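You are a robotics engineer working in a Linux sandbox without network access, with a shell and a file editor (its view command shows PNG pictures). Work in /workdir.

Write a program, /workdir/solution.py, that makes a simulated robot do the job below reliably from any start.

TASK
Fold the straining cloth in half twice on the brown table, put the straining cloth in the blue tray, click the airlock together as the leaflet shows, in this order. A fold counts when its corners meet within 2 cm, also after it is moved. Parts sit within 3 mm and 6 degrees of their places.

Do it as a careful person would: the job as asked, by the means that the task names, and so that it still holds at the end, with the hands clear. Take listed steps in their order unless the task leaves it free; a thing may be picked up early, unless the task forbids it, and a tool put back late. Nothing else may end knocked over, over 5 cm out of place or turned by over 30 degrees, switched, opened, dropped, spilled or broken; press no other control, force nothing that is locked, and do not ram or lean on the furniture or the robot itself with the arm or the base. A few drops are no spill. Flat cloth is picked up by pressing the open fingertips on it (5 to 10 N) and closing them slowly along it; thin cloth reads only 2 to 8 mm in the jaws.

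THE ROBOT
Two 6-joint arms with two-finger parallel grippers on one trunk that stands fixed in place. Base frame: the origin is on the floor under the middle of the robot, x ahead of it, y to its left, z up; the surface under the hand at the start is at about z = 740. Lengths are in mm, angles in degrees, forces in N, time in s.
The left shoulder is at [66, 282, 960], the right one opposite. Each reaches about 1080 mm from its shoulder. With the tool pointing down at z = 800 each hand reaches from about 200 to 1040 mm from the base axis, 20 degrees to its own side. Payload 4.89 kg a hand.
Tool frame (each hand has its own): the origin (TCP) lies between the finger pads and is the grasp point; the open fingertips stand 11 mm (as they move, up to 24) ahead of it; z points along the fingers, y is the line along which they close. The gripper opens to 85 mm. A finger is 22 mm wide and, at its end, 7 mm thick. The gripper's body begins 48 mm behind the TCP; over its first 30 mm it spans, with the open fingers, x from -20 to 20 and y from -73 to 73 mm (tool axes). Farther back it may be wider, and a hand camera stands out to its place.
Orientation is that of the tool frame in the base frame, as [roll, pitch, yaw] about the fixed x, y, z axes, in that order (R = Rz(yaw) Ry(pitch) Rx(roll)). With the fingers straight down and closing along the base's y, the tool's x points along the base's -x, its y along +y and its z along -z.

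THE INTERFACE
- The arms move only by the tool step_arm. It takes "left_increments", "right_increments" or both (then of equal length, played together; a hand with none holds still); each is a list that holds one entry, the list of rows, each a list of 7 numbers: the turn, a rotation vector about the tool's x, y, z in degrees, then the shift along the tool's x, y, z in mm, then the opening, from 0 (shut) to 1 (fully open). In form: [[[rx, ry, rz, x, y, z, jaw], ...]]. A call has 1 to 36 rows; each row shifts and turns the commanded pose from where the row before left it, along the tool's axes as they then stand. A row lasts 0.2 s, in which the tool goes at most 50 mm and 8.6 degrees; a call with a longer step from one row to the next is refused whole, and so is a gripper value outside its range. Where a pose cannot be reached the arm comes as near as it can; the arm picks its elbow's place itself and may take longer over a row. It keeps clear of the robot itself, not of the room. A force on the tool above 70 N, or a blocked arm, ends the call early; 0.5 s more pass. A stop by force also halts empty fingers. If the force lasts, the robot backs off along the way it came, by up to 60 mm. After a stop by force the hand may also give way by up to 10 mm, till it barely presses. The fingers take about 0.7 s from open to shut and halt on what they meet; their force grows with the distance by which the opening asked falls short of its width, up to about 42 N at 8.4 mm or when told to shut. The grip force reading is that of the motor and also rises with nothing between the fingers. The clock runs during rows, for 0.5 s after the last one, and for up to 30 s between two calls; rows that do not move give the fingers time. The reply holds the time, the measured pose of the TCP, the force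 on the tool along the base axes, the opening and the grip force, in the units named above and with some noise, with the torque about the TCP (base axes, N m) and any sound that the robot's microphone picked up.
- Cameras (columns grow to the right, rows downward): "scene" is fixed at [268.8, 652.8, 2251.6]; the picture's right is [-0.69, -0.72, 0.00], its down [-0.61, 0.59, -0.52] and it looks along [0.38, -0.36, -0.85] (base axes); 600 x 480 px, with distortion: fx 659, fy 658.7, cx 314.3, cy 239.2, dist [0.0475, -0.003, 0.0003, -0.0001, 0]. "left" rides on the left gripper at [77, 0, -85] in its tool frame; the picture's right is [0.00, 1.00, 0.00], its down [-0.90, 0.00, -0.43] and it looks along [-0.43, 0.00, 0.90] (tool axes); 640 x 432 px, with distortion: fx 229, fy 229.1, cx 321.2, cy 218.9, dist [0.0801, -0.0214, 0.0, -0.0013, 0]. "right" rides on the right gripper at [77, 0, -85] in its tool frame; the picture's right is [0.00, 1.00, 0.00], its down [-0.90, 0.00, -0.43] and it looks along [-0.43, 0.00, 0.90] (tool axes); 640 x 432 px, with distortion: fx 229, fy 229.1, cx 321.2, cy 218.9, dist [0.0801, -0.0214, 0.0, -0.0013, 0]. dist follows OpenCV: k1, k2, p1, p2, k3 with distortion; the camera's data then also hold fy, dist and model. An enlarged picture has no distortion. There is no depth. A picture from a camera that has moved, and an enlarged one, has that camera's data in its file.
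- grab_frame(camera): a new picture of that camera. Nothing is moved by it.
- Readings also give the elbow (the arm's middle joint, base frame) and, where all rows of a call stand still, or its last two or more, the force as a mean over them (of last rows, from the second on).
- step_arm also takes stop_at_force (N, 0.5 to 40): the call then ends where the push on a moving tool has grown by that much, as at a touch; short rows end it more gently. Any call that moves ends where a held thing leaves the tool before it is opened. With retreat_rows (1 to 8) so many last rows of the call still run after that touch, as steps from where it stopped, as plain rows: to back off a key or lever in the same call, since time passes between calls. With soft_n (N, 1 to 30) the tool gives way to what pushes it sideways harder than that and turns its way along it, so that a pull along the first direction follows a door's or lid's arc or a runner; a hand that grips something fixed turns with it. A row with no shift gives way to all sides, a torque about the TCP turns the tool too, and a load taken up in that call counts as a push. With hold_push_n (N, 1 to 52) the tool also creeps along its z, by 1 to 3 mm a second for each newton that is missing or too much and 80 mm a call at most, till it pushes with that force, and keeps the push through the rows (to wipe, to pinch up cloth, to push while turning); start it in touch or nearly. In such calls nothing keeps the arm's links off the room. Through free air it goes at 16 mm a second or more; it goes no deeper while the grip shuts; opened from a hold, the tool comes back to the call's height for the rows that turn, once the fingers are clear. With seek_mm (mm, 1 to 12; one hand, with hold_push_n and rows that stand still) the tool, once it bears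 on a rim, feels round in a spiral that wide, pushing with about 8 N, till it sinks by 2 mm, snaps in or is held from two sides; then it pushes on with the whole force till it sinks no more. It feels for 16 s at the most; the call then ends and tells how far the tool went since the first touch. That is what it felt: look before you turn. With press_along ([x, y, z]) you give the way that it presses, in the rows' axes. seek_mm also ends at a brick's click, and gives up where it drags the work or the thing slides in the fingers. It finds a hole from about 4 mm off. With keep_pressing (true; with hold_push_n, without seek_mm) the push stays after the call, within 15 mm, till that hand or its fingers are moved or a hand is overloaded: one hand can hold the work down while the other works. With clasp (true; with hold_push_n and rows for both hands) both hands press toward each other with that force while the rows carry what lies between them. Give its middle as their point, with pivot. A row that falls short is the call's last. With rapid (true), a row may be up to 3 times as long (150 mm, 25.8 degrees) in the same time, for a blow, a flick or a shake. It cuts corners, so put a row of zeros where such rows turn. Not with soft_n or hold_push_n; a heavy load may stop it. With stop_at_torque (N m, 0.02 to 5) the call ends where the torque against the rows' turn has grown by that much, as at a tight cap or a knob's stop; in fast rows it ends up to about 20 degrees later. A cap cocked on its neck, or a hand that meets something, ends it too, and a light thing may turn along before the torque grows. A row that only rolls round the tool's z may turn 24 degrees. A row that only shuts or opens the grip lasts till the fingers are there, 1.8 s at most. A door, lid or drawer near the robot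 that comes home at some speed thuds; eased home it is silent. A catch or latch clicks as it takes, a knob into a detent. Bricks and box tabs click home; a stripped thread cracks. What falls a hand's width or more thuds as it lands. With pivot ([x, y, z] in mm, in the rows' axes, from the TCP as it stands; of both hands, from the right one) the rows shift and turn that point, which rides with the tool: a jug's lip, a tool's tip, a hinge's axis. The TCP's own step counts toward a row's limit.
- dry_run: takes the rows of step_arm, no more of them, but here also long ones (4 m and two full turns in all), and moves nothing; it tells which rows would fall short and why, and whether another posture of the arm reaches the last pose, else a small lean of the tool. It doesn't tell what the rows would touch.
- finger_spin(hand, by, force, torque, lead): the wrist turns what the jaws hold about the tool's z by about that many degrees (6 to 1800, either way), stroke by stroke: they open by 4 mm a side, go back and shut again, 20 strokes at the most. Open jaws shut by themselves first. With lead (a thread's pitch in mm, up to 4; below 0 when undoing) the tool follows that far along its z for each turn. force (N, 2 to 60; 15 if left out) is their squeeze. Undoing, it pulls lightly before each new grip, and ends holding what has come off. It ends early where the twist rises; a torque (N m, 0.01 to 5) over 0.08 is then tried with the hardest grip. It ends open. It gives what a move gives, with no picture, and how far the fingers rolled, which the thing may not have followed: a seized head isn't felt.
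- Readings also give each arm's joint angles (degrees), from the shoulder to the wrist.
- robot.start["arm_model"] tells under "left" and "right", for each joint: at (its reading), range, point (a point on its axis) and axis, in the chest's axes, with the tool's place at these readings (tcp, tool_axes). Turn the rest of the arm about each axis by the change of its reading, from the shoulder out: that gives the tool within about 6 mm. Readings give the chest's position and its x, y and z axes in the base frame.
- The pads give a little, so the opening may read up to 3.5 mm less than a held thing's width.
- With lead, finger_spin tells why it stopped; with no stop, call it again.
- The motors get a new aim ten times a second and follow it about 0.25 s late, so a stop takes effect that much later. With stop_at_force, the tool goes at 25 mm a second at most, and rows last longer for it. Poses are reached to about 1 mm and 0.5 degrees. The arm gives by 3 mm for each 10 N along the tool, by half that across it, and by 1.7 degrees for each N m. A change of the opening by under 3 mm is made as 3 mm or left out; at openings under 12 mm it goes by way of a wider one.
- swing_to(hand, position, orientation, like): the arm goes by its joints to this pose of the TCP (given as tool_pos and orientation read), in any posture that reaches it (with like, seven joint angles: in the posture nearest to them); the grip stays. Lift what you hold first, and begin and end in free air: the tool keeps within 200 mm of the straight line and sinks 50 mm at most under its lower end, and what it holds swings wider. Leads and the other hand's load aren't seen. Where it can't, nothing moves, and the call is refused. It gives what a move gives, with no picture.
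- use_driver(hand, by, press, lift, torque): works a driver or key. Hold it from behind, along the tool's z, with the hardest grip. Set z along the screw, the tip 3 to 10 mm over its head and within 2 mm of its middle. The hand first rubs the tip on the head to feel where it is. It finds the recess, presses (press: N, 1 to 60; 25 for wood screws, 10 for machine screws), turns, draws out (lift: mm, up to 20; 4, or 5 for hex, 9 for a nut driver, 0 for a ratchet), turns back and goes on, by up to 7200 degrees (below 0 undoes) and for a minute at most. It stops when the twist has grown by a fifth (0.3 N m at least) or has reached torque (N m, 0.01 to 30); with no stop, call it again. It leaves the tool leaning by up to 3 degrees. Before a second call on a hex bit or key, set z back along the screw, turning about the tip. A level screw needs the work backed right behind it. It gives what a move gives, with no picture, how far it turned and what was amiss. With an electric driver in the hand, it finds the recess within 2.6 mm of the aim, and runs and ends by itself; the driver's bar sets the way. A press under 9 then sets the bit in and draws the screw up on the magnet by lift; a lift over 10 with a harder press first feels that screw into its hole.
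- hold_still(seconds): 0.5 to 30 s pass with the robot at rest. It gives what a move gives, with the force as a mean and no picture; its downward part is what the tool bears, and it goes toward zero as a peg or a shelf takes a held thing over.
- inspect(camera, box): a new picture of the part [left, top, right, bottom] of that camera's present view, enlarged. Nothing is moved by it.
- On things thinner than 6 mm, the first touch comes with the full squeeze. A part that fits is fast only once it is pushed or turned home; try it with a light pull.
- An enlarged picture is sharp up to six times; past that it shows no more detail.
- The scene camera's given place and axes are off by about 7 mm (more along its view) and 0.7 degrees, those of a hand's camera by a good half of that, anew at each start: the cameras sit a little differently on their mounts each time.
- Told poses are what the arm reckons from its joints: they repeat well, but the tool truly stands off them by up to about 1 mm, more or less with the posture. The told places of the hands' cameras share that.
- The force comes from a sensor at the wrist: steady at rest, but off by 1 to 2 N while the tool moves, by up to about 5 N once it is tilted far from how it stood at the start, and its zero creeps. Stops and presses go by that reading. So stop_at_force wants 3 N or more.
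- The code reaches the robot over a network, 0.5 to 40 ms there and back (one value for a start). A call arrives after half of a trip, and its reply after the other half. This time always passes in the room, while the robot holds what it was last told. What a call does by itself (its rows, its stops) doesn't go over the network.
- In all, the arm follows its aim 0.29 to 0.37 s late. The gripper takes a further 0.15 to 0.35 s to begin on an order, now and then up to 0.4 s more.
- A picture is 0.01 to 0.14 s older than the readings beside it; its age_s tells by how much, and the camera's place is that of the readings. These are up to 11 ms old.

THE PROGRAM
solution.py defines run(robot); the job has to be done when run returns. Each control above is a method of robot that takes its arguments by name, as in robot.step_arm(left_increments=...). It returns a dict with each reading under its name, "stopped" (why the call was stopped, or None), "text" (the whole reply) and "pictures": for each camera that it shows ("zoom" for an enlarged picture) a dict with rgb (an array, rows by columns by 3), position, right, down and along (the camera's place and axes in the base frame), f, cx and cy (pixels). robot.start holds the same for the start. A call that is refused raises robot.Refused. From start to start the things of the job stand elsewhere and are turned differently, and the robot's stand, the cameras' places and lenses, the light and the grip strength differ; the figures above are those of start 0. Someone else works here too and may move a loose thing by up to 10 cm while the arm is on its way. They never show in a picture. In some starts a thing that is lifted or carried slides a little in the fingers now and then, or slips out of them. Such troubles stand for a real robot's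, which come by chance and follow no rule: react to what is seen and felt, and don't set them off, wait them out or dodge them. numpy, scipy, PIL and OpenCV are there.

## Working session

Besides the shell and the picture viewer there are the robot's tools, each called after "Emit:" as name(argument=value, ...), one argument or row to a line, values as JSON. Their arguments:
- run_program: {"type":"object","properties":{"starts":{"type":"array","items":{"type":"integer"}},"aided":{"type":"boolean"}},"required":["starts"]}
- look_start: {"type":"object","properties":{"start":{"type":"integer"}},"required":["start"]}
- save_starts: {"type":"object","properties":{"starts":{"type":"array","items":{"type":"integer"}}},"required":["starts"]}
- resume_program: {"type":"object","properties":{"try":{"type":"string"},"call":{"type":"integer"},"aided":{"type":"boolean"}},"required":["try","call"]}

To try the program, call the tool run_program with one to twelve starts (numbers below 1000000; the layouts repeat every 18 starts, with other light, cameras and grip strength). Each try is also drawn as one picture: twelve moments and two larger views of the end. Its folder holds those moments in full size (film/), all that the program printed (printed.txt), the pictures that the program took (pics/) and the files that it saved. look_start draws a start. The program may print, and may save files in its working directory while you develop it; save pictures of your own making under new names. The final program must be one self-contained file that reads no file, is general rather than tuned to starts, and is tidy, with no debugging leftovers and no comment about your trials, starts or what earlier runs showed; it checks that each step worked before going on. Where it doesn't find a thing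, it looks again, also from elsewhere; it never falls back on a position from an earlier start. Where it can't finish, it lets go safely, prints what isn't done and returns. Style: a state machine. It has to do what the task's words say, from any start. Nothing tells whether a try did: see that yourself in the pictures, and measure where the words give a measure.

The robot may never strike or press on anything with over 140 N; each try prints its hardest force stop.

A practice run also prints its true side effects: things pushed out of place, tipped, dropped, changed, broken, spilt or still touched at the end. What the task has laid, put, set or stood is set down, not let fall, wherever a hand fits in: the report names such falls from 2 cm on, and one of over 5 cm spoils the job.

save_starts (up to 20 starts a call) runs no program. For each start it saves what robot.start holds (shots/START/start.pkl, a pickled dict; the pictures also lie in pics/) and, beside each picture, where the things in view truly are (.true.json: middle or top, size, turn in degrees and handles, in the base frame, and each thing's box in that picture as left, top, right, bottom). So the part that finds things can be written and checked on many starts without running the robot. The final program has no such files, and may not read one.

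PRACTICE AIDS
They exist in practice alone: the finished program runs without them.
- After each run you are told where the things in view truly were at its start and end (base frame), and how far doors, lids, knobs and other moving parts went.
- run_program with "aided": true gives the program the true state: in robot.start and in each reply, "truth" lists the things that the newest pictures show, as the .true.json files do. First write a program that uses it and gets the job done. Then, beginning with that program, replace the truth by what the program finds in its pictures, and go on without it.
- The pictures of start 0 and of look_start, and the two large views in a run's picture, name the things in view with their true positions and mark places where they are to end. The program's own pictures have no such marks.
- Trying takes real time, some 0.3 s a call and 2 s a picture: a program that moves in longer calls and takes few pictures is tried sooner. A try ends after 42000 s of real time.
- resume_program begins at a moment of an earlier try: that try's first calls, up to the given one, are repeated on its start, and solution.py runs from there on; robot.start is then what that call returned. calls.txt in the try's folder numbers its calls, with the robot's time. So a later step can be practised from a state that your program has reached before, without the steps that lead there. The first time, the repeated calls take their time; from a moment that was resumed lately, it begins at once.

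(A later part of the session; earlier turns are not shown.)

View /workdir/dev/sc0.png

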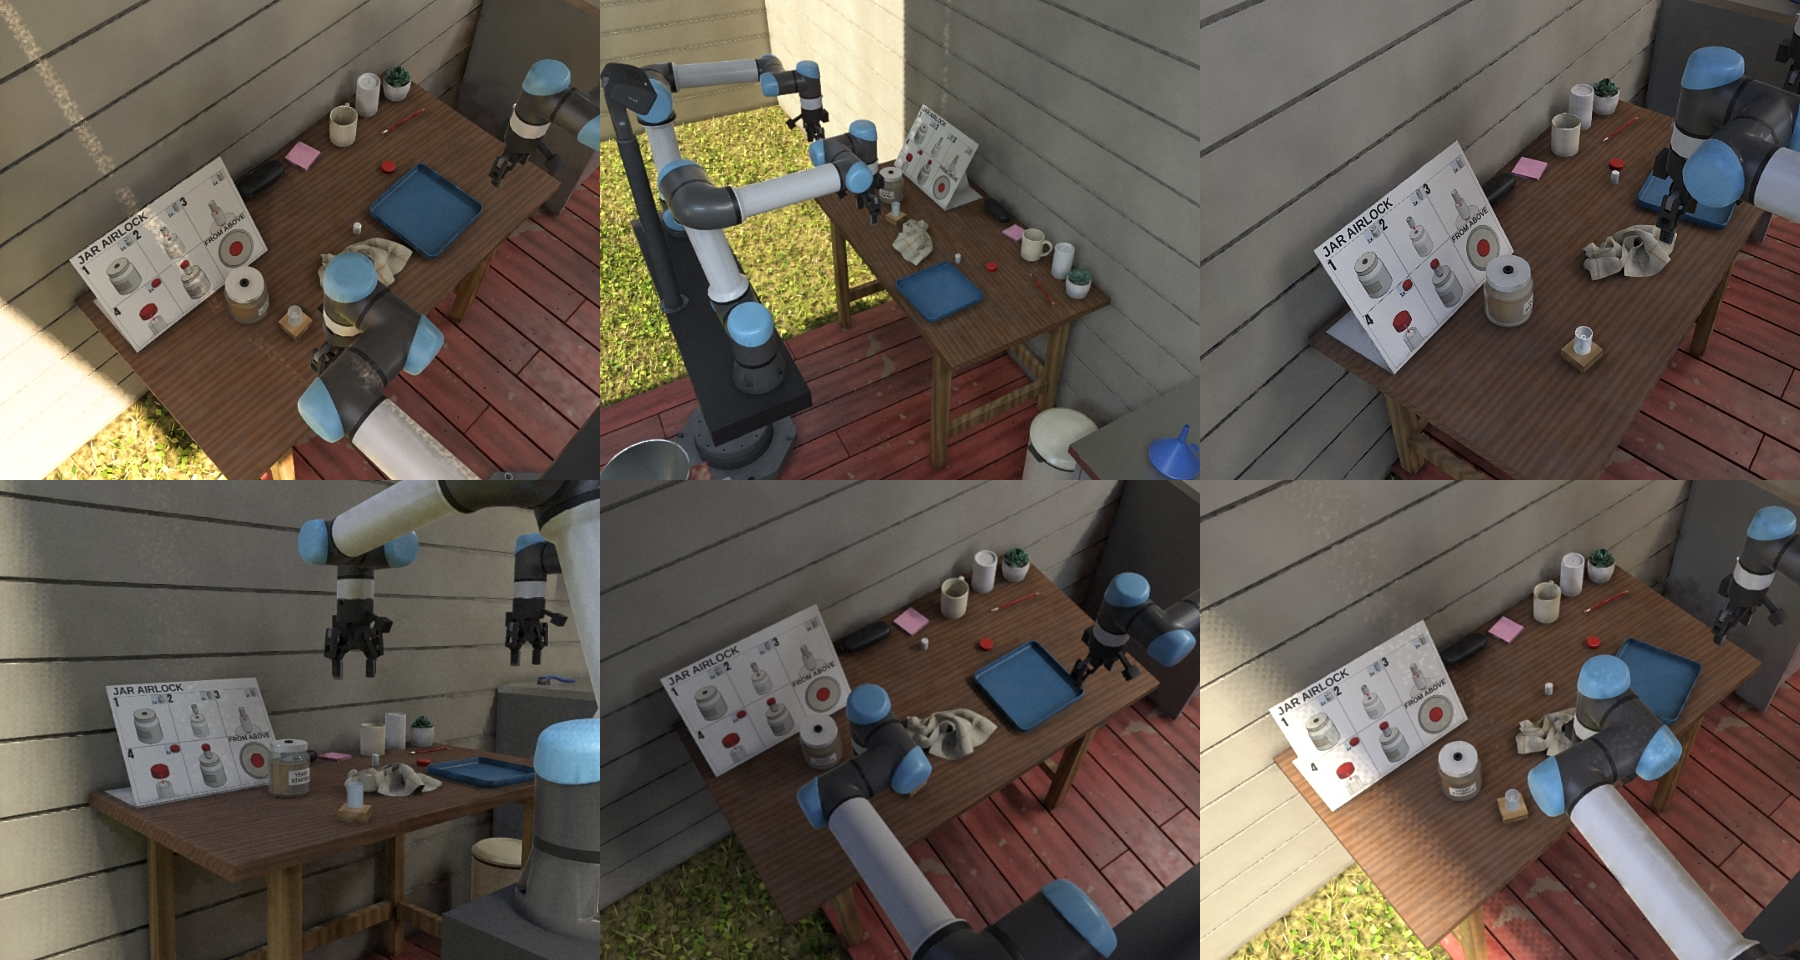

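```bash
cd /workdir; python3 -c "
import cv2,numpy as np,pickle
ims=[cv2.resize(cv2.imread(f'shots/{s}/pics/000_scene.png'),(450,360),interpolation=cv2.INTER_AREA) for s in range(6,18)]
cv2.imwrite('dev/sc1.png',np.vstack([np.hstack(ims[i*4:i*4+4]) for i in range(3)]))
for s in range(18):
    d=pickle.load(open(f'shots/{s}/start.pkl','rb'))
    p=d['pictures']
    print(s,d['left_tool_pos'],d['right_tool_pos'],d['left_orientation'],d['chest position'],'sc',p['scene']['position'],p['scene']['f'],p['scene']['rgb'].shape,'L',p['left']['f'],p['left']['rgb'].shape,p['left']['dist'],np.round(p['left']['position']-d['left_tool_pos'],1),p['left']['along'],'R',p['right']['f'],np.round(p['right']['position']-d['right_tool_pos'],1))
"
```

```text
0 [563.2, 306.4, 1135.6] [619.3, -280.4, 1081.4] [-180.0, 0.0, 180.0] [0.1, 0.0, 960.0] sc [ 268.8  652.8 2251.6] 659.0 (480, 600, 3) L 229.0 (432, 640, 3) [ 0.0801 -0.0214  0.     -0.0013  0.    ] [-76.6  -0.8  84.1] [ 0.4306 -0.     -0.9025] R 229.0 [-77.4   0.   85.6]
1 [520.9, 207.2, 1128.2] [489.7, -272.2, 1133.2] [180.0, 0.0, -180.0] [0.0, -0.0, 960.0] sc [ -206.6 -1774.4  2285.3] 659.0 (480, 600, 3) L 229.0 (432, 640, 3) [ 0.0801 -0.0214  0.     -0.0013  0.    ] [-76.2   0.1  84.3] [ 0.4293  0.0019 -0.9032] R 229.0 [-76.4  -0.4  84.2]
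2 [630.1, 216.0, 1107.0] [600.9, -293.7, 1086.8] [-180.0, -0.1, -180.0] [-0.1, 0.0, 960.0] sc [ 384.  1047.4 1843.1] 659.0 (480, 600, 3) L 229.0 (432, 640, 3) [ 0.0801 -0.0214  0.     -0.0013  0.    ] [-75.9   0.   84.3] [ 4.280e-01  2.000e-04 -9.038e-01] R 229.0 [-76.9  -0.4  85.2]
3 [674.9, 220.2, 1047.9] [598.6, -284.6, 1059.1] [180.0, 0.0, 180.0] [0.0, 0.0, 959.9] sc [-325.4 1155.1 1149. ] 659.0 (480, 600, 3) L 229.0 (432, 640, 3) [ 0.0801 -0.0214  0.     -0.0013  0.    ] [-76.5  -0.9  84.5] [ 0.4279  0.0012 -0.9038] R 229.0 [-77.3   0.3  85.2]
4 [658.8, 274.3, 1043.0] [597.5, -283.3, 1042.7] [-180.0, 0.0, 179.9] [-0.1, -0.1, 960.0] sc [  95.9  560.  2290. ] 659.0 (480, 600, 3) L 229.0 (432, 640, 3) [ 0.0801 -0.0214  0.     -0.0013  0.    ] [-76.5  -1.   84.4] [ 0.4292 -0.001  -0.9032] R 229.0 [-77.3   0.2  85.3]
5 [523.2, 200.3, 1122.3] [576.0, -306.3, 1107.8] [180.0, 0.0, 180.0] [0.2, 0.1, 960.0] sc [ 138.5  722.3 2176.4] 659.0 (480, 600, 3) L 229.0 (432, 640, 3) [ 0.0801 -0.0214  0.     -0.0013  0.    ] [-76.6  -0.9  84.2] [ 4.296e-01 -7.000e-04 -9.030e-01] R 229.0 [-77.3  -0.1  85.5]
6 [535.6, 165.4, 1125.9] [599.4, -301.0, 1083.0] [180.0, 0.0, 180.0] [-0.1, 0.0, 959.9] sc [  73.9 1036.2 1801.5] 659.0 (480, 600, 3) L 229.0 (432, 640, 3) [ 0.0801 -0.0214  0.     -0.0013  0.    ] [-77.1  -0.7  84.2] [ 4.320e-01 -2.000e-04 -9.019e-01] R 229.0 [-77.5   0.2  85. ]
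7 [528.1, 188.5, 1030.7] [539.9, -305.2, 1134.9] [-180.0, -0.1, 180.0] [0.0, 0.0, 959.9] sc [ 111.8 1198.8 1499.9] 630.3 (480, 600, 3) L 229.0 (432, 640, 3) [ 0.0801 -0.0214  0.     -0.0013  0.    ] [-75.8   0.3  84.1] [ 0.4303  0.0016 -0.9027] R 229.0 [-76.6  -0.6  85.3]
8 [570.4, 266.7, 1088.6] [668.6, -254.6, 1038.0] [180.0, 0.0, -180.0] [-0.0, -0.1, 960.0] sc [ 164.2  627.7 2253.4] 659.0 (480, 600, 3) L 229.0 (432, 640, 3) [ 0.0801 -0.0214  0.     -0.0013  0.    ] [-77.5   0.8  84.3] [ 0.4317  0.0015 -0.9021] R 229.0 [-76.3  -0.3  85.4]
9 [527.4, 189.6, 1103.6] [586.7, -303.6, 1077.9] [-180.0, 0.0, -179.9] [-0.0, 0.1, 960.1] sc [ 131.8  702.4 2191.6] 659.0 (480, 600, 3) L 229.0 (432, 640, 3) [ 0.0801 -0.0214  0.     -0.0013  0.    ] [-76.4  -0.8  84.2] [ 4.297e-01  1.000e-04 -9.030e-01] R 229.0 [-77.4  -0.2  85.3]
10 [643.6, 273.9, 1060.1] [490.8, -270.4, 1072.1] [180.0, 0.0, -180.0] [0.0, 0.0, 960.0] sc [ -163.1 -1512.8  2046.2] 659.0 (480, 600, 3) L 229.0 (432, 640, 3) [ 0.0801 -0.0214  0.     -0.0013  0.    ] [-76.5   0.5  84.4] [ 0.4296  0.0013 -0.903 ] R 229.0 [-76.8  -0.6  85.5]
11 [603.0, 281.8, 1101.1] [493.5, -265.1, 1115.8] [180.0, 0.0, 179.9] [0.1, 0.0, 960.0] sc [ -58.8 1140.5 1540.8] 647.5 (480, 600, 3) L 229.0 (432, 640, 3) [ 0.0801 -0.0214  0.     -0.0013  0.    ] [-76.    0.1  84.1] [ 0.4298 -0.0011 -0.9029] R 229.0 [-77.   -0.5  85.2]
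12 [633.4, 310.9, 1048.9] [613.4, -301.8, 1088.0] [180.0, 0.1, 180.0] [0.2, -0.2, 960.1] sc [ 147.9  601.8 2271.5] 659.0 (480, 600, 3) L 229.0 (432, 640, 3) [ 0.0801 -0.0214  0.     -0.0013  0.    ] [-77.6  -0.6  84.2] [ 0.4328 -0.0012 -0.9016] R 229.0 [-76.7   0.6  85.1]
13 [504.6, 244.6, 1116.3] [530.4, -180.9, 1080.6] [-180.0, 0.0, 180.0] [-0.1, -0.0, 960.1] sc [ 461.3 1027.9 1869.6] 659.0 (480, 600, 3) L 229.0 (432, 640, 3) [ 0.0801 -0.0214  0.     -0.0013  0.    ] [-77.2  -0.9  84.2] [ 4.311e-01  5.000e-04 -9.024e-01] R 229.0 [-77.2   0.1  85.3]
14 [666.1, 337.5, 1094.7] [605.3, -250.2, 1071.6] [180.0, 0.0, -180.0] [0.1, -0.1, 960.2] sc [  -24.8 -1709.   1887. ] 659.0 (480, 600, 3) L 229.0 (432, 640, 3) [ 0.0801 -0.0214  0.     -0.0013  0.    ] [-77.5   0.9  84. ] [ 0.4318 -0.     -0.902 ] R 229.0 [-76.3   0.   85.4]
15 [517.3, 216.0, 1139.7] [648.7, -338.4, 1031.6] [-180.0, 0.1, -179.9] [-0.1, -0.0, 960.0] sc [ 228.9  693.2 2215.4] 659.0 (480, 600, 3) L 229.0 (432, 640, 3) [ 0.0801 -0.0214  0.     -0.0013  0.    ] [-76.8  -0.8  84.3] [ 4.319e-01  2.000e-04 -9.019e-01] R 229.0 [-77.3   0.1  85.2]
16 [504.1, 245.2, 1043.9] [493.2, -265.9, 1110.5] [180.0, -0.1, -179.9] [-0.1, 0.0, 960.0] sc [ 186.8  872.9 2041.3] 659.0 (480, 600, 3) L 229.0 (432, 640, 3) [ 0.0801 -0.0214  0.     -0.0013  0.    ] [-76.6  -0.9  84.2] [ 4.304e-01 -4.000e-04 -9.027e-01] R 229.0 [-77.2   0.2  85.2]
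17 [533.7, 169.7, 1123.2] [596.0, -202.7, 1115.4] [-180.0, 0.0, 179.9] [-0.1, -0.1, 960.0] sc [ 346.4  697.6 2222.3] 659.0 (480, 600, 3) L 229.0 (432, 640, 3) [ 0.0801 -0.0214  0.     -0.0013  0.    ] [-77.4  -0.7  84.2] [ 0.4316  0.     -0.9021] R 229.0 [-77.    0.7  85.6]
```

View /workdir/dev/sc1.png

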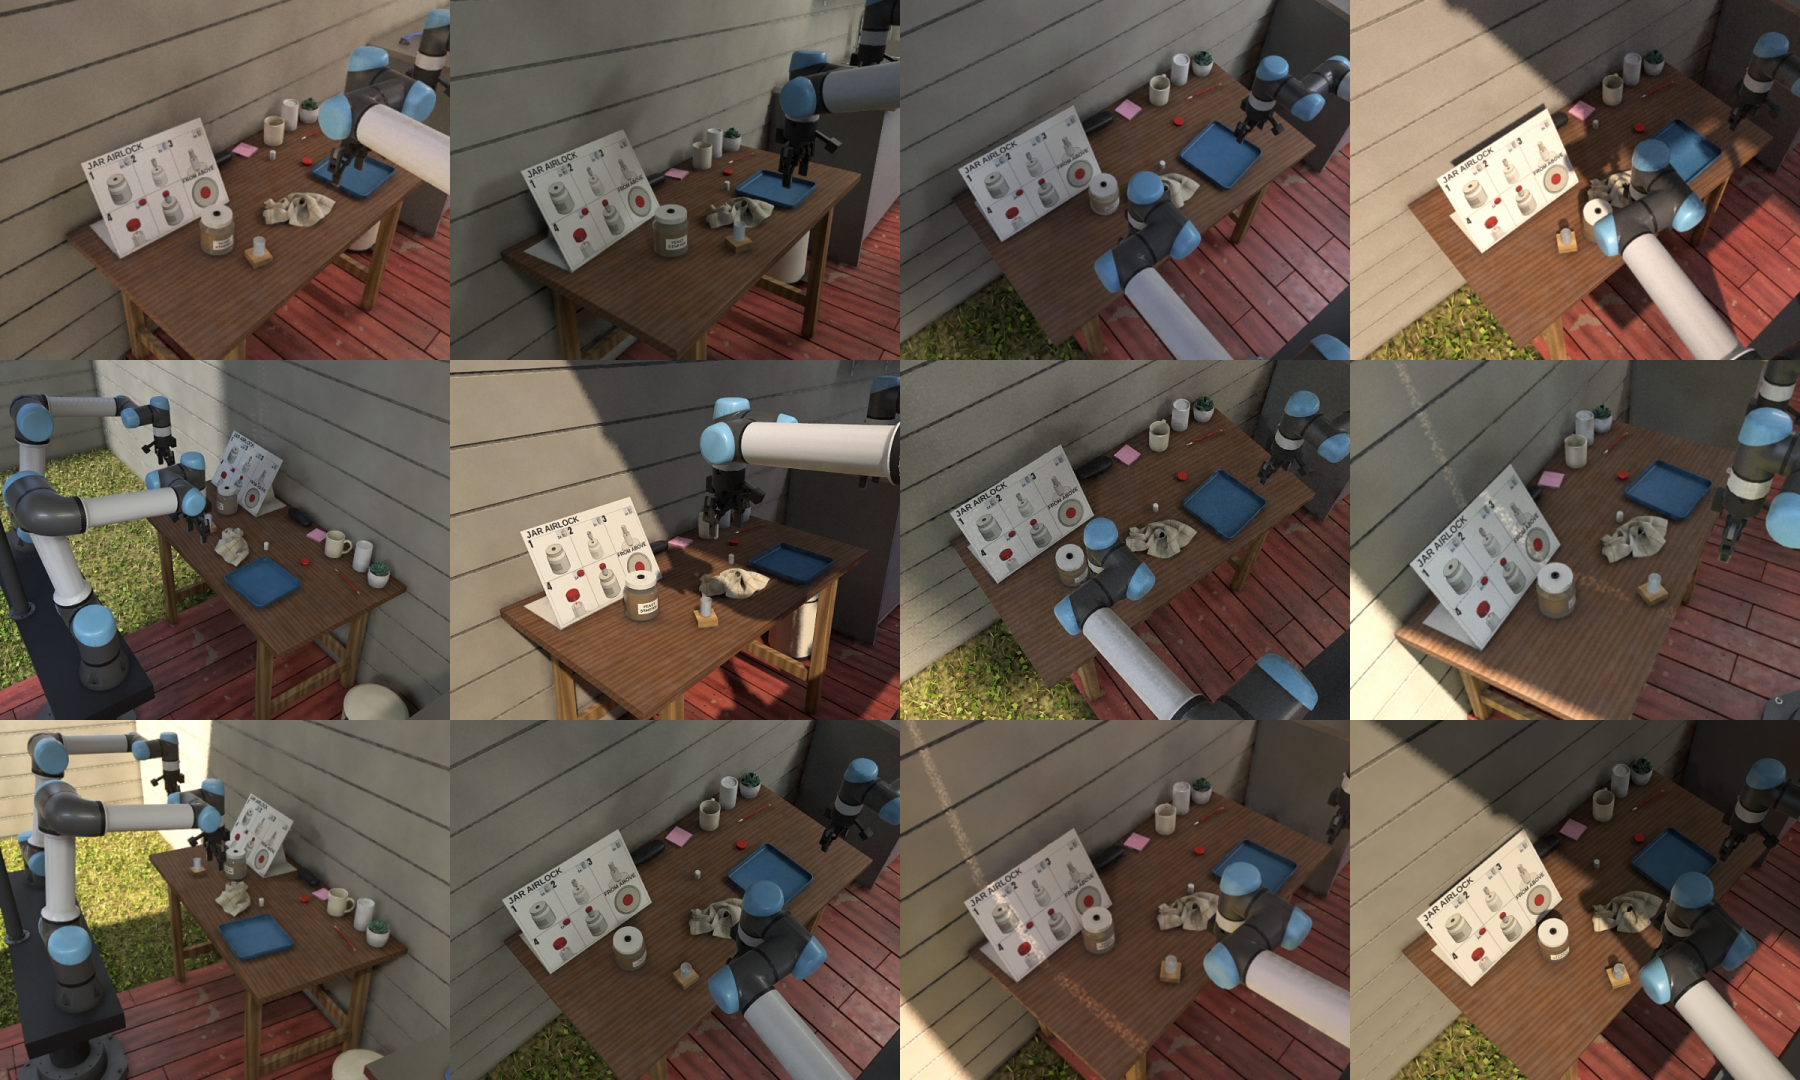

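```bash
cd /workdir; cat > dev/lib0.py <<'EOF'
import numpy as np, cv2, time, pickle, json
from scipy.spatial.transform import Rotation as Rot, Slerp

def rpy(o): return Rot.from_euler('xyz', o, degrees=True).as_matrix()
DOWN = rpy([180, 0, 180])
def rz(a): return Rot.from_euler('z', a, degrees=True).as_matrix()
def ry(a): return Rot.from_euler('y', a, degrees=True).as_matrix()
def rx(a): return Rot.from_euler('x', a, degrees=True).as_matrix()

class Rig:
    def __init__(s, robot):
        s.r = robot; s.last = robot.start; s.n = 0
        s.jaw = {h: min(1, robot.start[h + '_width'] / 85) for h in ('left', 'right')}
        for h in s.jaw:
            if robot.start[h + '_width'] < 10: s.jaw[h] = 0.0
    def pos(s, h): return np.array(s.last[h + '_tool_pos'], float)
    def rot(s, h): return rpy(s.last[h + '_orientation'])
    def take(s, rep):
        s.last = {**s.last, **rep}; return rep
    def rows(s, h, ways, counts):
        p, R, j = s.pos(h), s.rot(h), s.jaw[h]; out = []
        for (p1, R1, j1), n in zip(ways, counts):
            p1 = p if p1 is None else np.array(p1, float); R1 = R if R1 is None else R1
            j = j if j1 is None else j1
            rv = Rot.from_matrix(R.T @ R1).as_rotvec() / n; dp = (p1 - p) / n
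            for k in range(n):
                out.append([*np.degrees(rv), *(R.T @ dp), j]); R = R @ Rot.from_rotvec(rv).as_matrix()
            p = p1
        s.jaw[h] = j
        return [[float(v) for v in r] for r in out]
    def path(s, step=45, turn=8, show=False, **kw):
        plans = {h: kw.pop(h) for h in ('left', 'right') if h in kw}
        counts = None
        for h, ways in plans.items():
            p, R = s.pos(h), s.rot(h); c = []
            for p1, R1, j in ways:
                p1 = p if p1 is None else np.array(p1, float); R1 = R if R1 is None else R1
                c.append(max(1, int(np.ceil(np.linalg.norm(p1 - p) / step)), int(np.ceil(np.degrees(Rot.from_matrix(R.T @ R1).magnitude()) / turn))))
                p, R = p1, R1
            counts = c if counts is None else np.maximum(counts, c)
        rows = {h: s.rows(h, w, counts) for h, w in plans.items()}
        N = int(sum(counts)); t0 = time.time()
        for a in range(0, N, 36):
            rep = s.take(s.r.step_arm(**{h + '_increments': [r[a:a + 36]] for h, r in rows.items()}, **kw))
            if rep['stopped']: break
        for h in plans: s.report(h, rep)
        if show: print(rep['text'])
        return rep
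    def report(s, h, rep):
        print(f"t={s.last['time_s']} {h} p={s.last[h+'_tool_pos']} o={s.last[h+'_orientation']} F={s.last[h+'_contact_force']} w={s.last[h+'_width']} g={s.last[h+'_gripper_force']} stop={rep['stopped']}")
    def go(s, h, p=None, R=None, jaw=None, **kw): return s.path(**{h: [(p, R, jaw)]}, **kw)
    def still(s, h, n, jaw=None, **kw):
        if jaw is not None: s.jaw[h] = jaw
        rep = s.take(s.r.step_arm(**{h + '_increments': [[[0, 0, 0, 0, 0, 0, s.jaw[h]]] * n]}, **kw)); s.report(h, rep); return rep
    def save(s, name, pic, rep=None):
        cv2.imwrite(name + '.png', np.asarray(pic['rgb'])[..., ::-1])
        d = {k: (np.asarray(v).tolist() if k != 'model' else v) for k, v in pic.items() if k != 'rgb'}
        if rep is not None and 'truth' in rep: d['truth'] = rep['truth']
        d['state'] = {k: v for k, v in s.last.items() if k.startswith(('left_', 'right_'))}
        json.dump(d, open(name + '.json', 'w'))
    def grab(s, cam, name=None):
        rep = s.r.grab_frame(camera=cam); pic = rep['pictures'][cam]
        if 'truth' in rep: s.last['truth'] = rep['truth']
        if name: s.save(name, pic, rep)
        return pic
    def zoom(s, cam, box, name=None):
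        rep = s.r.inspect(camera=cam, box=[int(round(b)) for b in box]); pic = rep['pictures']['zoom']
        if name: s.save(name, pic, rep)
        return pic
    def cloth(s):
        for t in s.last.get('truth', []):
            if t['name'] == 'straining cloth': return t

def project(pic, P):
    d = np.atleast_2d(np.asarray(P, float)) - pic['position']
    z = d @ pic['along']; x = d @ pic['right'] / z; y = d @ pic['down'] / z
    if pic.get('dist') is not None:
        k1, k2, p1, p2, k3 = pic['dist']; r2 = x * x + y * y; g = 1 + k1 * r2 + k2 * r2 ** 2 + k3 * r2 ** 3
        x, y = x * g + 2 * p1 * x * y + p2 * (r2 + 2 * x * x), y * g + p1 * (r2 + 2 * y * y) + 2 * p2 * x * y
    return np.stack([pic['f'] * x + pic['cx'], pic.get('fy', pic['f']) * y + pic['cy']], -1)

def box_at(pic, P, half):
    u = project(pic, P)[0]; z = (np.asarray(P) - pic['position']) @ pic['along']; r = half * pic['f'] / z
    H, W = pic['rgb'].shape[:2]
    return [max(0, u[0] - r), max(0, u[1] - r), min(W, u[0] + r), min(H, u[1] + r)]
EOF
cat > dev/e1.py <<'EOF'
def run(robot):
    import os
    print(os.getcwd(), os.listdir('.'), [m for m in dir(robot) if not m.startswith('_')])
    g = Rig(robot)
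    t0=time.time()
    rep = g.path(left=[([900, 330, 1020], ry(-25) @ DOWN, None)], right=[([800, -14, 960], ry(15) @ DOWN, None)], show=True)
    print(time.time()-t0, rep.keys(), rep['pictures'].keys())
    p = g.grab('left', 'a_leaf'); print(time.time()-t0)
    z = g.zoom('left', [160, 60, 480, 330], 'a_leafz'); print(time.time()-t0)
    print({k: v if k != 'rgb' else v.shape for k, v in z.items()})
    p = g.grab('right', 'a_cloth')
    g.zoom('right', box_at(p, [805, -14, 760], 140), 'a_clothz')
    g.path(left=[([760, 330, 1020], DOWN, None)], right=[([700, -200, 1000], DOWN, None)])
    g.go('left', [780, 217, 900], ry(-20) @ DOWN)
    p = g.grab('left', 'a_ch')
    g.zoom('left', box_at(p, [798, 217, 785], 60), 'a_chz')
    g.zoom('left', box_at(p, [919, 266, 850], 80), 'a_jarz')
    g.go('left', [919, 266, 930], DOWN)
    p = g.grab('left', 'a_jar2')
    g.zoom('left', box_at(p, [919, 266, 868], 55), 'a_jar2z')
    g.go('left', [700, 400, 1050], DOWN)
    g.go('right', [883, -92, 850], DOWN)
    p = g.grab('right', 'a_bell')
    g.zoom('right', box_at(p, [883, -92, 756], 30), 'a_bellz')
    g.go('right', [969, -310, 830], DOWN)
    p = g.grab('right', 'a_cap')
    g.zoom('right', box_at(p, [969, -310, 750], 35), 'a_capz')
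    print(time.time()-t0)
EOF
cat dev/lib0.py dev/e1.py > solution.py
```

```text
(no output)
```

Emit:
run_program(
  starts=[0],
  aided=true,
)

```text
start 0: the program ran to its end; ended at 15 s after 20 calls; force stops 0; side effects: none; picture: runs/002_start0/film.png
truly, at the start (base frame, mm): straining cloth middle [805.0, -14.0, 760.0], its own corners [[813.0, 72.0, 741.0], [895.0, 36.0, 754.0], [722.0, -89.0, 741.0], [772.0, 51.0, 749.0]], 26% lying open; brown table top [918.0, -25.0, 740.0], turned -90.0 degrees; tray top [795.0, -273.0, 744.0], turned -88.0 degrees; starter jar middle [919.0, 266.0, 804.0], turned -61.0 degrees; airlock bell middle [883.0, -92.0, 756.0], turned -7.0 degrees; airlock chamber middle [798.0, 217.0, 781.0], turned 5.0 degrees; airlock cap middle [969.0, -310.0, 748.0], turned 26.0 degrees; blue tray middle [795.0, -273.0, 751.0], turned -88.0 degrees
truly, at the end (base frame, mm): straining cloth middle [805.0, -14.0, 760.0], its own corners [[813.0, 72.0, 741.0], [895.0, 36.0, 754.0], [722.0, -89.0, 741.0], [772.0, 51.0, 749.0]], 26% lying open; brown table top [918.0, -25.0, 740.0], turned -90.0 degrees; tray top [795.0, -273.0, 744.0], turned -88.0 degrees; starter jar middle [919.0, 266.0, 804.0], turned -61.0 degrees; airlock bell middle [883.0, -92.0, 756.0], turned -7.0 degrees; airlock chamber middle [798.0, 217.0, 781.0], turned 5.0 degrees; airlock cap middle [969.0, -310.0, 748.0], turned 26.0 degrees; mug middle [1153.0, -315.0, 787.0], turned -55.0 degrees; blue tray middle [795.0, -273.0, 751.0], turned -88.0 degrees; pencil middle [1058.0, -475.0, 744.0], turned -99.0 degrees; pillar candle middle [1173.0, -435.0, 799.0], turned -90.0 degrees; sticky notes middle [1173.0, -165.0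, 745.0], turned -78.0 degrees; succulent middle [1153.0, -545.0, 792.0], turned -90.0 degrees; drying block middle [798.0, 217.0, 752.0], turned -85.0 degrees; glasses case middle [1188.0, -15.0, 760.0], turned -94.0 degrees
eft_contact_force: [1.0, 1.5, -0.7]
left_torque: [-0.22, 0.07, -0.13]
left_width: 85.1
left_gripper_force: 0.1
left_joint angles: [-3.5, 37.8, 0.0, 66.7, 129.2, 88.6, -3.0]
left_elbow: [321.0, 429.1, 1296.0]
right_tool_pos: [790.6, -28.0, 966.1]
right_orientation: [180.0, -13.8, -180.0]
right_contact_force: [-0.5, -0.5, 0.1]
right_torque: [0.06, -0.06, -0.05]
right_width: 85.1
right_gripper_force: 0.0
right_joint angles: [17.7, 69.1, 0.0, 4.2, 60.2, 85.9, 17.2]
right_elbow: [436.0, -292.0, 1111.1]
right hand out of reach, approached as far as the arm can: row 8 (row 8: joint 3 at its end (1 is at the shoulder); short by 18.0 mm and 1.0 degrees)
left joints allow a turn about the tool's z of: [170.0, -170.0]
right joints allow a turn about the tool's z of: [150.0, -190.0]
chest position: [0.1, 0.0, 960.0]
chest axes: [[1.0, 0.0, 0.0001], [0.0, 1.0, 0.0], [-0.0001, 0.0, 1.0]]
7.4766740798950195 dict_keys(['stopped', 'text', 'time_s', 'left_tool_pos', 'left_orientation', 'left_contact_force', 'left_torque', 'left_width', 'left_gripper_force', 'left_joint angles', 'left_elbow', 'right_tool_pos', 'right_orientation', 'right_contact_force', 'right_torque', 'right_width', 'right_gripper_force', 'right_joint angles', 'right_elbow', 'right hand out of reach, approached as far as the arm can', "left joints allow a turn about the tool's z of", "right joints allow a turn about the tool's z of", 'chest position', 'chest axes', 'truth', 'pictures']) dict_keys([])
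8.925228834152222
10.008333444595337
{'position': array([ 794.2,  329.5, 1064.1]), 'right': array([-3.6e-03,  1.0e+00, -3.0e-04]), 'down': array([0.6382, 0.0026, 0.7698]), 'along': array([ 0.7698,  0.0025, -0.6382]), 'f': 378.7, 'cx': 321.1, 'cy': 254.5, 'age_s': 0.034, 'rgb': (435, 640, 3)}
t=5.4 left p=[761.1, 330.6, 1019.7] o=[-179.9, 0.3, -179.9] F=[-0.1, 0.3, 0.4] w=85.1 g=0.2 stop=None
t=5.4 right p=[700.2, -199.2, 999.9] o=[-179.9, -0.3, -179.9] F=[-0.3, -0.5, -0.7] w=85.1 g=0.1 stop=None
t=6.8 left p=[779.1, 217.1, 900.3] o=[180.0, 19.6, 179.9] F=[0.9, 1.0, -0.5] w=85.1 g=0.1 stop=None
t=8.7 left p=[918.8, 265.8, 930.0] o=[179.9, 0.1, 179.8] F=[-0.5, -0.1, 0.0] w=85.1 g=0.0 stop=None
t=10.9 left p=[699.2, 399.3, 1049.5] o=[179.9, 0.3, 179.9] F=[-0.1, 0.6, -0.1] w=85.1 g=0.1 stop=None
t=12.9 right p=[883.5, -92.7, 849.9] o=[179.9, -0.3, -179.9] F=[-1.0, -0.7, -0.5] w=85.1 g=0.1 stop=None
t=14.8 right p=[968.2, -309.7, 831.2] o=[179.7, 0.5, 179.6] F=[0.4, 0.9, 0.1] w=85.1 g=0.1 stop=None
57.2683744430542
```

```bash
cd /workdir; ls -R runs | head -80; head -c 1500 runs/002_start0/printed.txt; cat runs/002_start0/calls.txt | cut -c1-200
```

```text
runs:
002_start0

runs/002_start0:
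a_bell.json
a_bell.png
a_bellz.json
a_bellz.png
a_cap.json
a_cap.png
a_capz.json
a_capz.png
a_ch.json
a_ch.png
a_chz.json
a_chz.png
a_cloth.json
a_cloth.png
a_clothz.json
a_clothz.png
a_jar2.json
a_jar2.png
a_jar2z.json
a_jar2z.png
a_jarz.json
a_jarz.png
a_leaf.json
a_leaf.png
a_leafz.json
a_leafz.png
calls.txt
film
film.png
pics
printed.txt
solution.py

runs/002_start0/film:
00_0s.png
01_0s.png
02_5s.png
03_5s.png
04_5s.png
05_5s.png
06_11s.png
07_11s.png
08_11s.png
09_11s.png
10_15s.png
11_15s.png

runs/002_start0/pics:
000_left.json
000_left.png
000_right.json
000_right.png
000_scene.json
000_scene.png
002_left.json
002_left.png
003_zoom.json
003_zoom.png
004_right.json
004_right.png
005_zoom.json
005_zoom.png
009_left.json
009_left.png
010_zoom.json
010_zoom.png
011_zoom.json
011_zoom.png
013_left.json
013_left.png
014_zoom.json
014_zoom.png
018_right.json
018_right.png
019_zoom.json
019_zoom.png
/workdir/runs/002_start0 ['.link', 'solution.py', 'printed.txt', 'pics'] ['Refused', 'start']
t=2.5 left p=[899.4, 330.6, 1020.0] o=[-180.0, 24.8, -179.9] F=[1.0, 1.5, -0.7] w=85.1 g=0.1 stop=None
t=2.5 right p=[790.6, -28.0, 966.1] o=[180.0, -13.8, -180.0] F=[-0.5, -0.5, 0.1] w=85.1 g=0.0 stop=None
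time_s: 2.5
left_tool_pos: [899.4, 330.6, 1020.0]
left_orientation: [-180.0, 24.8, -179.9]
left_contact_force: [1.0, 1.5, -0.7]
left_torque: [-0.22, 0.07, -0.13]
left_width: 85.1
left_gripper_force: 0.1
left_joint angles: [-3.5, 37.8, 0.0, 66.7, 129.2, 88.6, -3.0]
left_elbow: [321.0, 429.1, 1296.0]
right_tool_pos: [790.6, -28.0, 966.1]
right_orientation: [180.0, -13.8, -180.0]
right_contact_force: [-0.5, -0.5, 0.1]
right_torque: [0.06, -0.06, -0.05]
right_width: 85.1
right_gripper_force: 0.0
right_joint angles: [17.7, 69.1, 0.0, 4.2, 60.2, 85.9, 17.2]
right_elbow: [436.0, -292.0, 1111.1]
right hand out of reach, approached as far as the arm can: row 8 (row 8: joint 3 at its end (1 is at the shoulder); short by 18.0 mm and 1.0 degrees)
left joints allow a turn about the tool's z of: [170.0, -170.0]
right joints allow a turn about the tool's z of: [150.0, -190.0]
chest position: [0.1, 0.0, 960.0]
chest axes: [[1.0, 0.0, 0.0001], [0.0, 1.0, 0.0], [-0.0001, 0.0, 1.0]]
7.4766740798950195 dict_keys(['stopped', 'text', 'time_s', 'left_tool_pos', 'left_orientation', 'left_contact_force', 'left_torque', 'left_width', 'left_gripper_force', 'left_joint angles', 'left_elbow', 'right_tool_pos'1 2.5 s step_arm
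2 2.5 s grab_frame
3 2.6 s inspect
4 2.6 s grab_frame
5 2.6 s inspect
6 5.4 s step_arm
7 6.8 s step_arm
8 6.8 s grab_frame
9 6.9 s inspect
10 6.9 s inspect
11 8.7 s step_arm
12 8.7 s grab_frame
13 8.8 s inspect
14 10.9 s step_arm
15 12.9 s step_arm
16 12.9 s grab_frame
17 13.0 s inspect
18 14.8 s step_arm
19 14.8 s grab_frame
20 14.9 s inspect
```

```bash
cd /workdir; cat > dev/mont.py <<'EOF'
import sys, cv2, numpy as np, os
def mont(out, files, cols=3, w=600, h=None):
    ims=[]
    for f in files:
        im=cv2.imread(f) if isinstance(f,str) else f
        H=h or w
        s=min(w/im.shape[1],H/im.shape[0]); im=cv2.resize(im,None,fx=s,fy=s,interpolation=cv2.INTER_AREA if s<1 else cv2.INTER_CUBIC)
        if isinstance(f,str): cv2.putText(im,os.path.basename(f)[:-4],(4,14),0,0.5,(0,255,255),1)
        ims.append(im)
    rows=[]
    for i in range(0,len(ims),cols):
        r=ims[i:i+cols]; H=max(x.shape[0] for x in r); c=np.zeros((H,w*min(cols,len(ims)),3),np.uint8)
        for k,x in enumerate(r): c[:x.shape[0],k*w:k*w+min(w,x.shape[1])]=x[:,:w]
        rows.append(c)
    cv2.imwrite(out,np.vstack(rows))
if __name__=='__main__':
    mont('/workdir/dev/m.png',sys.argv[3:],int(sys.argv[1]),int(sys.argv[2]))
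EOF
R=runs/002_start0; python3 -c "
import cv2
im=cv2.imread('$R/a_leafz.png'); cv2.imwrite('dev/leaf.png',cv2.resize(im[::-1,::-1],None,fx=1.6,fy=1.6,interpolation=cv2.INTER_CUBIC))"; python3 dev/mont.py 3 560 $R/a_{clothz,chz,jarz,jar2z,bellz,capz}.png
```

```text
(no output)
```

View /workdir/dev/leaf.png

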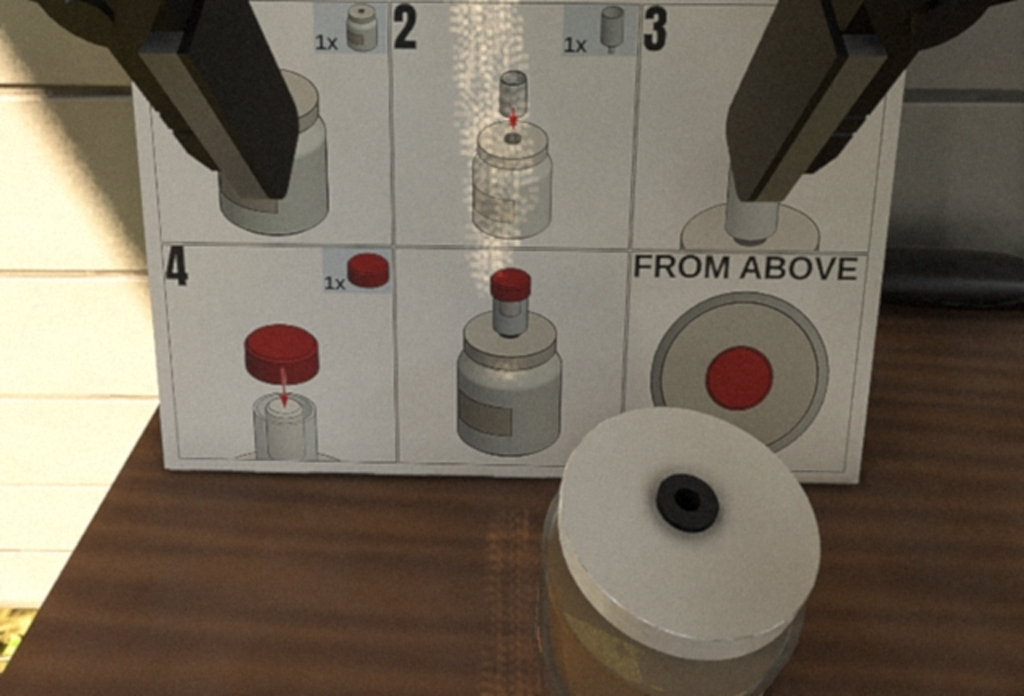

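View /workdir/dev/m.png

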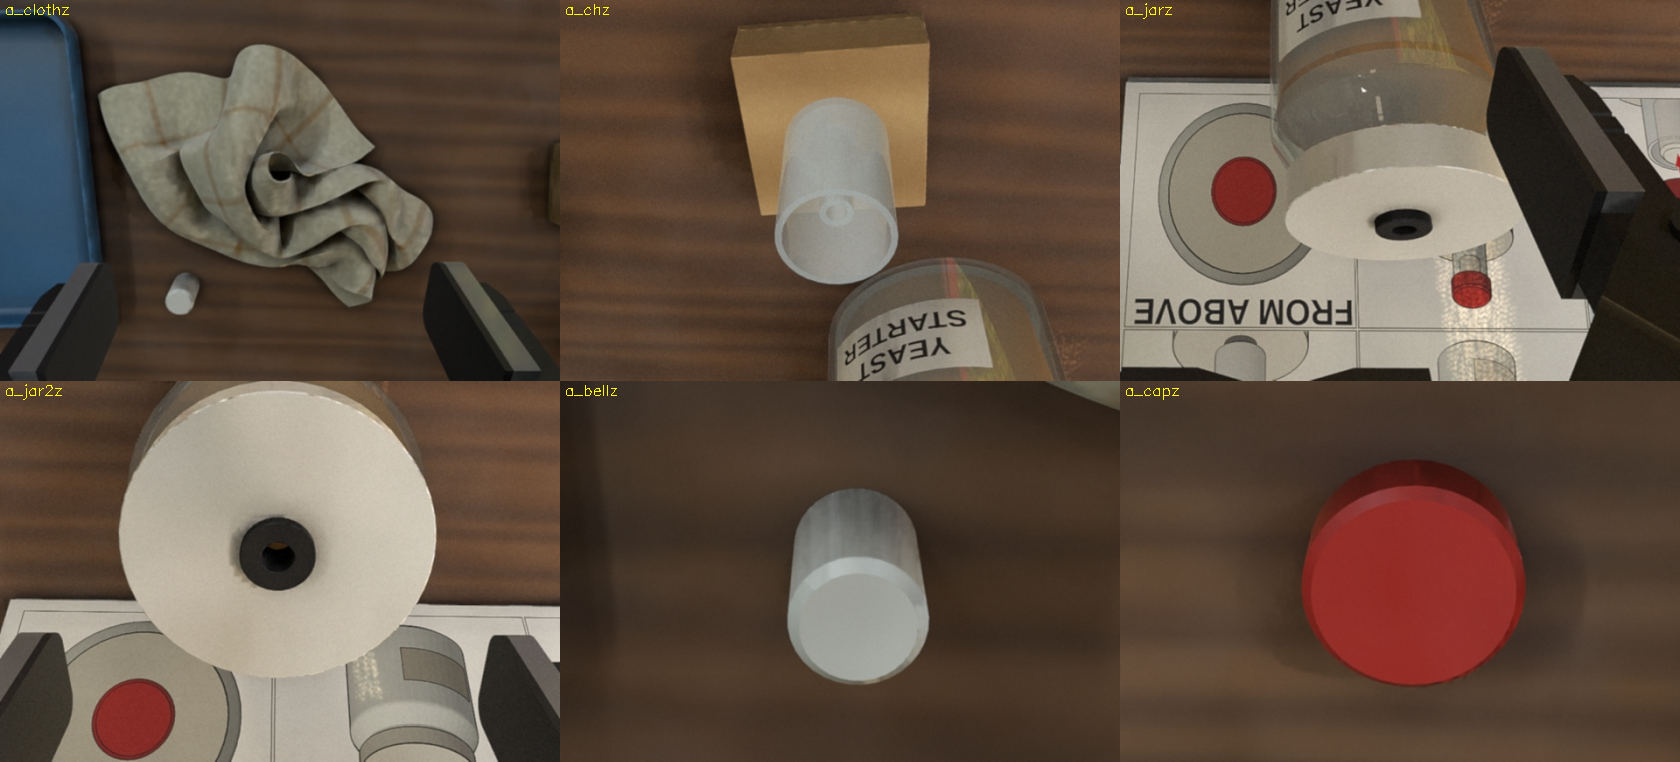

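```bash
cd /workdir; cat >> dev/lib0.py <<'EOF'

BASE = {'left': np.array([60, 420, 960.]), 'right': np.array([60, -420, 960.])}
def stretch(h, p, R):
    w = np.asarray(p, float) - 242 * R[:, 2] - BASE[h]; side = 1 if h == 'left' else -1
    a = np.arctan2(w[1], w[0]) + side * np.arcsin(133 / np.hypot(*w[:2]))
    out = np.array([np.cos(a), np.sin(a), 0]); n = np.array([-out[1], out[0], 0])
    a5 = np.cross(R[:, 2], n); a5 /= np.linalg.norm(a5)
    q = w - 100 * a5
    return float(np.hypot(q @ out, q[2]))

def tool(yaw, lean=0.0, toward=None):
    """fingers down, camera looking toward yaw; leaned so the fingers point toward the heading `toward`"""
    t = yaw if toward is None else toward
    return rz(t) @ ry(-lean) @ rz(-t) @ rz(yaw) @ DOWN

def tipz(w): return 24 - 13 * (w / 85) ** 2.6

def pinch(g, h, xy, R, w=40, push=7, z0=790, step=4):
    zt = R[:, 2]
    P = np.array([xy[0], xy[1], 740.])
    g.go(h, P - zt * (z0 - 740 + 22), R, w / 85)
    g.go(h, P - zt * 30, R, step=20)
    g.go(h, P - zt * 15, R, step=2.5, stop_at_force=4)
    rows = [[0, 0, 0, 0, 0, 0, w / 85]] * 2 + [[0, 0, 0, 0, 0, 0, x / 85] for x in np.arange(w - step, 11, -step)] + [[0, 0, 0, 0, 0, 0, 0]] * 4
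    rep = g.take(g.r.step_arm(**{h + '_increments': [rows]}, hold_push_n=push)); g.jaw[h] = 0.0
    g.report(h, rep)
    return rep

def sc(g, name, P=(780, 0, 850), half=330):
    g.zoom('scene', box_at(g.scene, P, half), name)
    print(name, g.cloth())
EOF
python3 - <<'EOF'
exec(open('/workdir/dev/lib0.py').read())
print(stretch('right',[790.6,-28,966.1],rpy([180,-13.8,-180])), stretch('left',[899.4,330.6,1020],rpy([-180,24.8,-179.9])), np.sqrt(425**2+392**2+2*425*392*np.cos(np.radians(66.7))))
for x,y in [(720,-130),(720,0),(800,-130),(880,-130),(880,0),(950,-100),(1000,0),(1077,-153)]:
    a=np.degrees(np.arctan2(y+420,x-60))
    print(x,y,[int(stretch('right',[x,y,765],tool(a,l))) for l in (0,10,20,30,40,50)])
EOF
cat > dev/e2.py <<'EOF'
def run(robot):
    g = Rig(robot); g.scene = robot.start['pictures']['scene']; t0=time.time()
    g.path(left=[([760, 200, 900], tool(-90), None)], right=[([722, -120, 900], tool(90), None)])
    pinch(g, 'right', (727, -72), tool(75))
    p = g.grab('right', 'b0'); g.zoom('right', [220, 170, 420, 340], 'b0z')
    g.go('right', g.pos('right') + [0, 0, 20], step=10)
    g.zoom('right', [220, 170, 420, 340], 'b1z')
    print(time.time()-t0)
    pinch(g, 'left', (783, 38), tool(-130, 10, -90))
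    g.zoom('left', [220, 170, 420, 340], 'b2z')
    sc(g, 'b2s')
    print(time.time()-t0)
    g.path(left=[([760, 80, 950], tool(-110), None), ([720, 100, 1100], tool(-90), None)], right=[([720, -90, 950], tool(90), None), ([720, -100, 1100], tool(90), None)], step=25)
    sc(g, 'b3s', (720, 0, 980))
    g.grab('left', 'b3l'); g.grab('right', 'b3r')
    for k in range(6):
        g.path(left=[(g.pos('left') + [0, 5, 0], None, None)], right=[(g.pos('right') + [0, -5, 0], None, None)], step=2.5)
        if abs(g.last['left_contact_force'][1] - g.last['right_contact_force'][1]) > 6: break
    sc(g, 'b4s', (720, 0, 980))
    g.grab('left', 'b4l'); g.grab('right', 'b4r')
    print(time.time()-t0)
EOF
cat dev/lib0.py dev/e2.py > solution.py
```

```text
816.7413746946676 683.227261943572 682.7040072051576
720 -130 [610, 567, 529, 499, 477, 467]
720 0 [672, 630, 592, 561, 540, 529]
800 -130 [685, 642, 605, 574, 552, 541]
880 -130 [760, 718, 681, 650, 628, 617]
880 0 [813, 771, 733, 703, 680, 668]
950 -100 [837, 795, 758, 727, 705, 693]
1000 0 [922, 880, 843, 812, 790, 777]
1077 -153 [944, 902, 865, 834, 812, 799]
```

Emit:
run_program(
  starts=[2],
  aided=true,
)

```text
start 2: the program ran to its end; ended at 33 s after 28 calls; force stops 0; side effects: al cloth is still touched; picture: runs/003_start2/film.png
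truly, at the start (base frame, mm): straining cloth middle [805.0, -14.0, 760.0], its own corners [[813.0, 72.0, 741.0], [895.0, 36.0, 754.0], [722.0, -89.0, 741.0], [772.0, 51.0, 749.0]], 26% lying open; brown table top [918.0, -25.0, 740.0], turned -90.0 degrees; tray top [769.0, -320.0, 744.0], turned -83.0 degrees; starter jar middle [935.0, 277.0, 804.0], turned -71.0 degrees; airlock bell middle [957.0, -250.0, 756.0], turned 38.0 degrees; airlock chamber middle [742.0, 295.0, 781.0], turned -11.0 degrees; airlock cap middle [984.0, -310.0, 748.0], turned -1.0 degrees; drying block middle [742.0, 295.0, 752.0], turned -101.0 degrees; blue tray middle [769.0, -320.0, 751.0], turned -83.0 degrees
truly, at the end (base frame, mm): straining cloth middle [722.0, 25.0, 1025.0], its own corners [[722.0, 177.0, 1036.0], [733.0, 84.0, 846.0], [698.0, -187.0, 972.0], [691.0, 2.0, 1027.0]], 14% lying open; brown table top [918.0, -25.0, 740.0], turned -90.0 degrees; tray top [769.0, -320.0, 744.0], turned -83.0 degrees; starter jar middle [935.0, 277.0, 804.0], turned -71.0 degrees; airlock bell middle [957.0, -250.0, 756.0], turned 38.0 degrees; airlock chamber middle [742.0, 295.0, 781.0], turned -11.0 degrees; airlock cap middle [984.0, -310.0, 748.0], turned -1.0 degrees; drying block middle [742.0, 295.0, 752.0], turned -101.0 degrees; blue tray middle [769.0, -320.0, 751.0], turned -83.0 degrees
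782.9, 42.1, 765.8] o=[173.2, 7.5, 49.8] F=[-0.5, 0.6, 7.5] w=8.6 g=40.9 stop=None
b2s {'name': 'straining cloth', 'centre': [795.0, -7.0, 755.0], 'corners': [[805.0, 95.0, 757.0], [691.0, -17.0, 756.0], [724.0, -147.0, 749.0], [887.0, 63.0, 755.0]], 'top_z': 796.0, 'own_corners': [[814.0, 65.0, 741.0], [887.0, 63.0, 755.0], [712.0, -87.0, 741.0], [752.0, 55.0, 744.0]], 'lies_open': 0.26}
219.96118998527527
t=26.5 left p=[722.2, 100.5, 1097.6] o=[-179.7, 0.1, 89.5] F=[0.1, 0.2, 0.1] w=2.7 g=40.5 stop=None
t=26.5 right p=[719.9, -99.3, 1100.0] o=[179.9, 0.2, -90.3] F=[0.4, 0.6, -1.1] w=2.0 g=40.6 stop=None
b3s {'name': 'straining cloth', 'centre': [719.0, 24.0, 1008.0], 'corners': [[735.0, 174.0, 1025.0], [676.0, -169.0, 983.0], [708.0, -149.0, 1036.0], [774.0, 155.0, 1061.0]], 'top_z': 1105.0, 'own_corners': [[723.0, 159.0, 1041.0], [726.0, 110.0, 835.0], [676.0, -169.0, 983.0], [662.0, -4.0, 962.0]], 'lies_open': 0.15}
t=27.8 left p=[722.0, 105.1, 1097.2] o=[-179.6, 0.1, 89.4] F=[0.0, -0.5, 0.4] w=2.7 g=40.6 stop=None
t=27.8 right p=[720.3, -104.5, 1100.1] o=[179.9, 0.2, -90.3] F=[-0.3, 1.3, -0.5] w=2.0 g=40.6 stop=None
t=28.9 left p=[721.7, 110.6, 1097.2] o=[-179.7, 0.1, 89.5] F=[0.2, -0.4, 0.5] w=2.7 g=40.5 stop=None
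t=28.9 right p=[720.5, -109.2, 1100.1] o=[179.9, 0.2, -90.3] F=[0.2, 0.6, -0.7] w=2.0 g=40.5 stop=None
t=30.0 left p=[722.4, 115.7, 1097.0] o=[-179.6, 0.1, 89.5] F=[0.1, -0.7, 0.5] w=2.7 g=40.3 stop=None
t=30.0 right p=[720.5, -115.0, 1099.9] o=[179.9, 0.2, -90.3] F=[-0.2, 1.6, 0.2] w=2.0 g=40.9 stop=None
t=31.1 left p=[721.9, 120.6, 1097.9] o=[-179.7, 0.1, 89.5] F=[-0.2, -1.1, -0.1] w=2.7 g=40.6 stop=None
t=31.1 right p=[720.5, -119.3, 1099.7] o=[179.9, 0.3, -90.3] F=[-0.3, 1.2, -0.6] w=2.0 g=41.2 stop=None
t=32.2 left p=[722.2, 125.5, 1097.7] o=[-179.7, 0.2, 89.4] F=[0.3, -2.3, 0.5] w=2.7 g=41.3 stop=None
t=32.2 right p=[720.3, -124.2, 1099.7] o=[179.9, 0.3, -90.3] F=[-1.0, 3.0, -1.2] w=2.0 g=40.5 stop=None
t=33.3 left p=[722.4, 129.2, 1097.6] o=[-179.7, 0.3, 89.4] F=[0.2, -4.1, 0.5] w=2.7 g=40.8 stop=None
t=33.3 right p=[720.4, -128.3, 1099.2] o=[179.8, 0.4, -90.2] F=[0.0, 5.3, -0.6] w=2.0 g=40.7 stop=None
b4s {'name': 'straining cloth', 'centre': [721.0, 25.0, 1025.0], 'corners': [[749.0, 206.0, 1062.0], [697.0, -185.0, 972.0], [704.0, -182.0, 986.0], [762.0, 197.0, 1056.0]], 'top_z': 1105.0, 'own_corners': [[717.0, 181.0, 1037.0], [733.0, 86.0, 846.0], [697.0, -185.0, 972.0], [691.0, 2.0, 1027.0]], 'lies_open': 0.14}
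380.1155321598053
```

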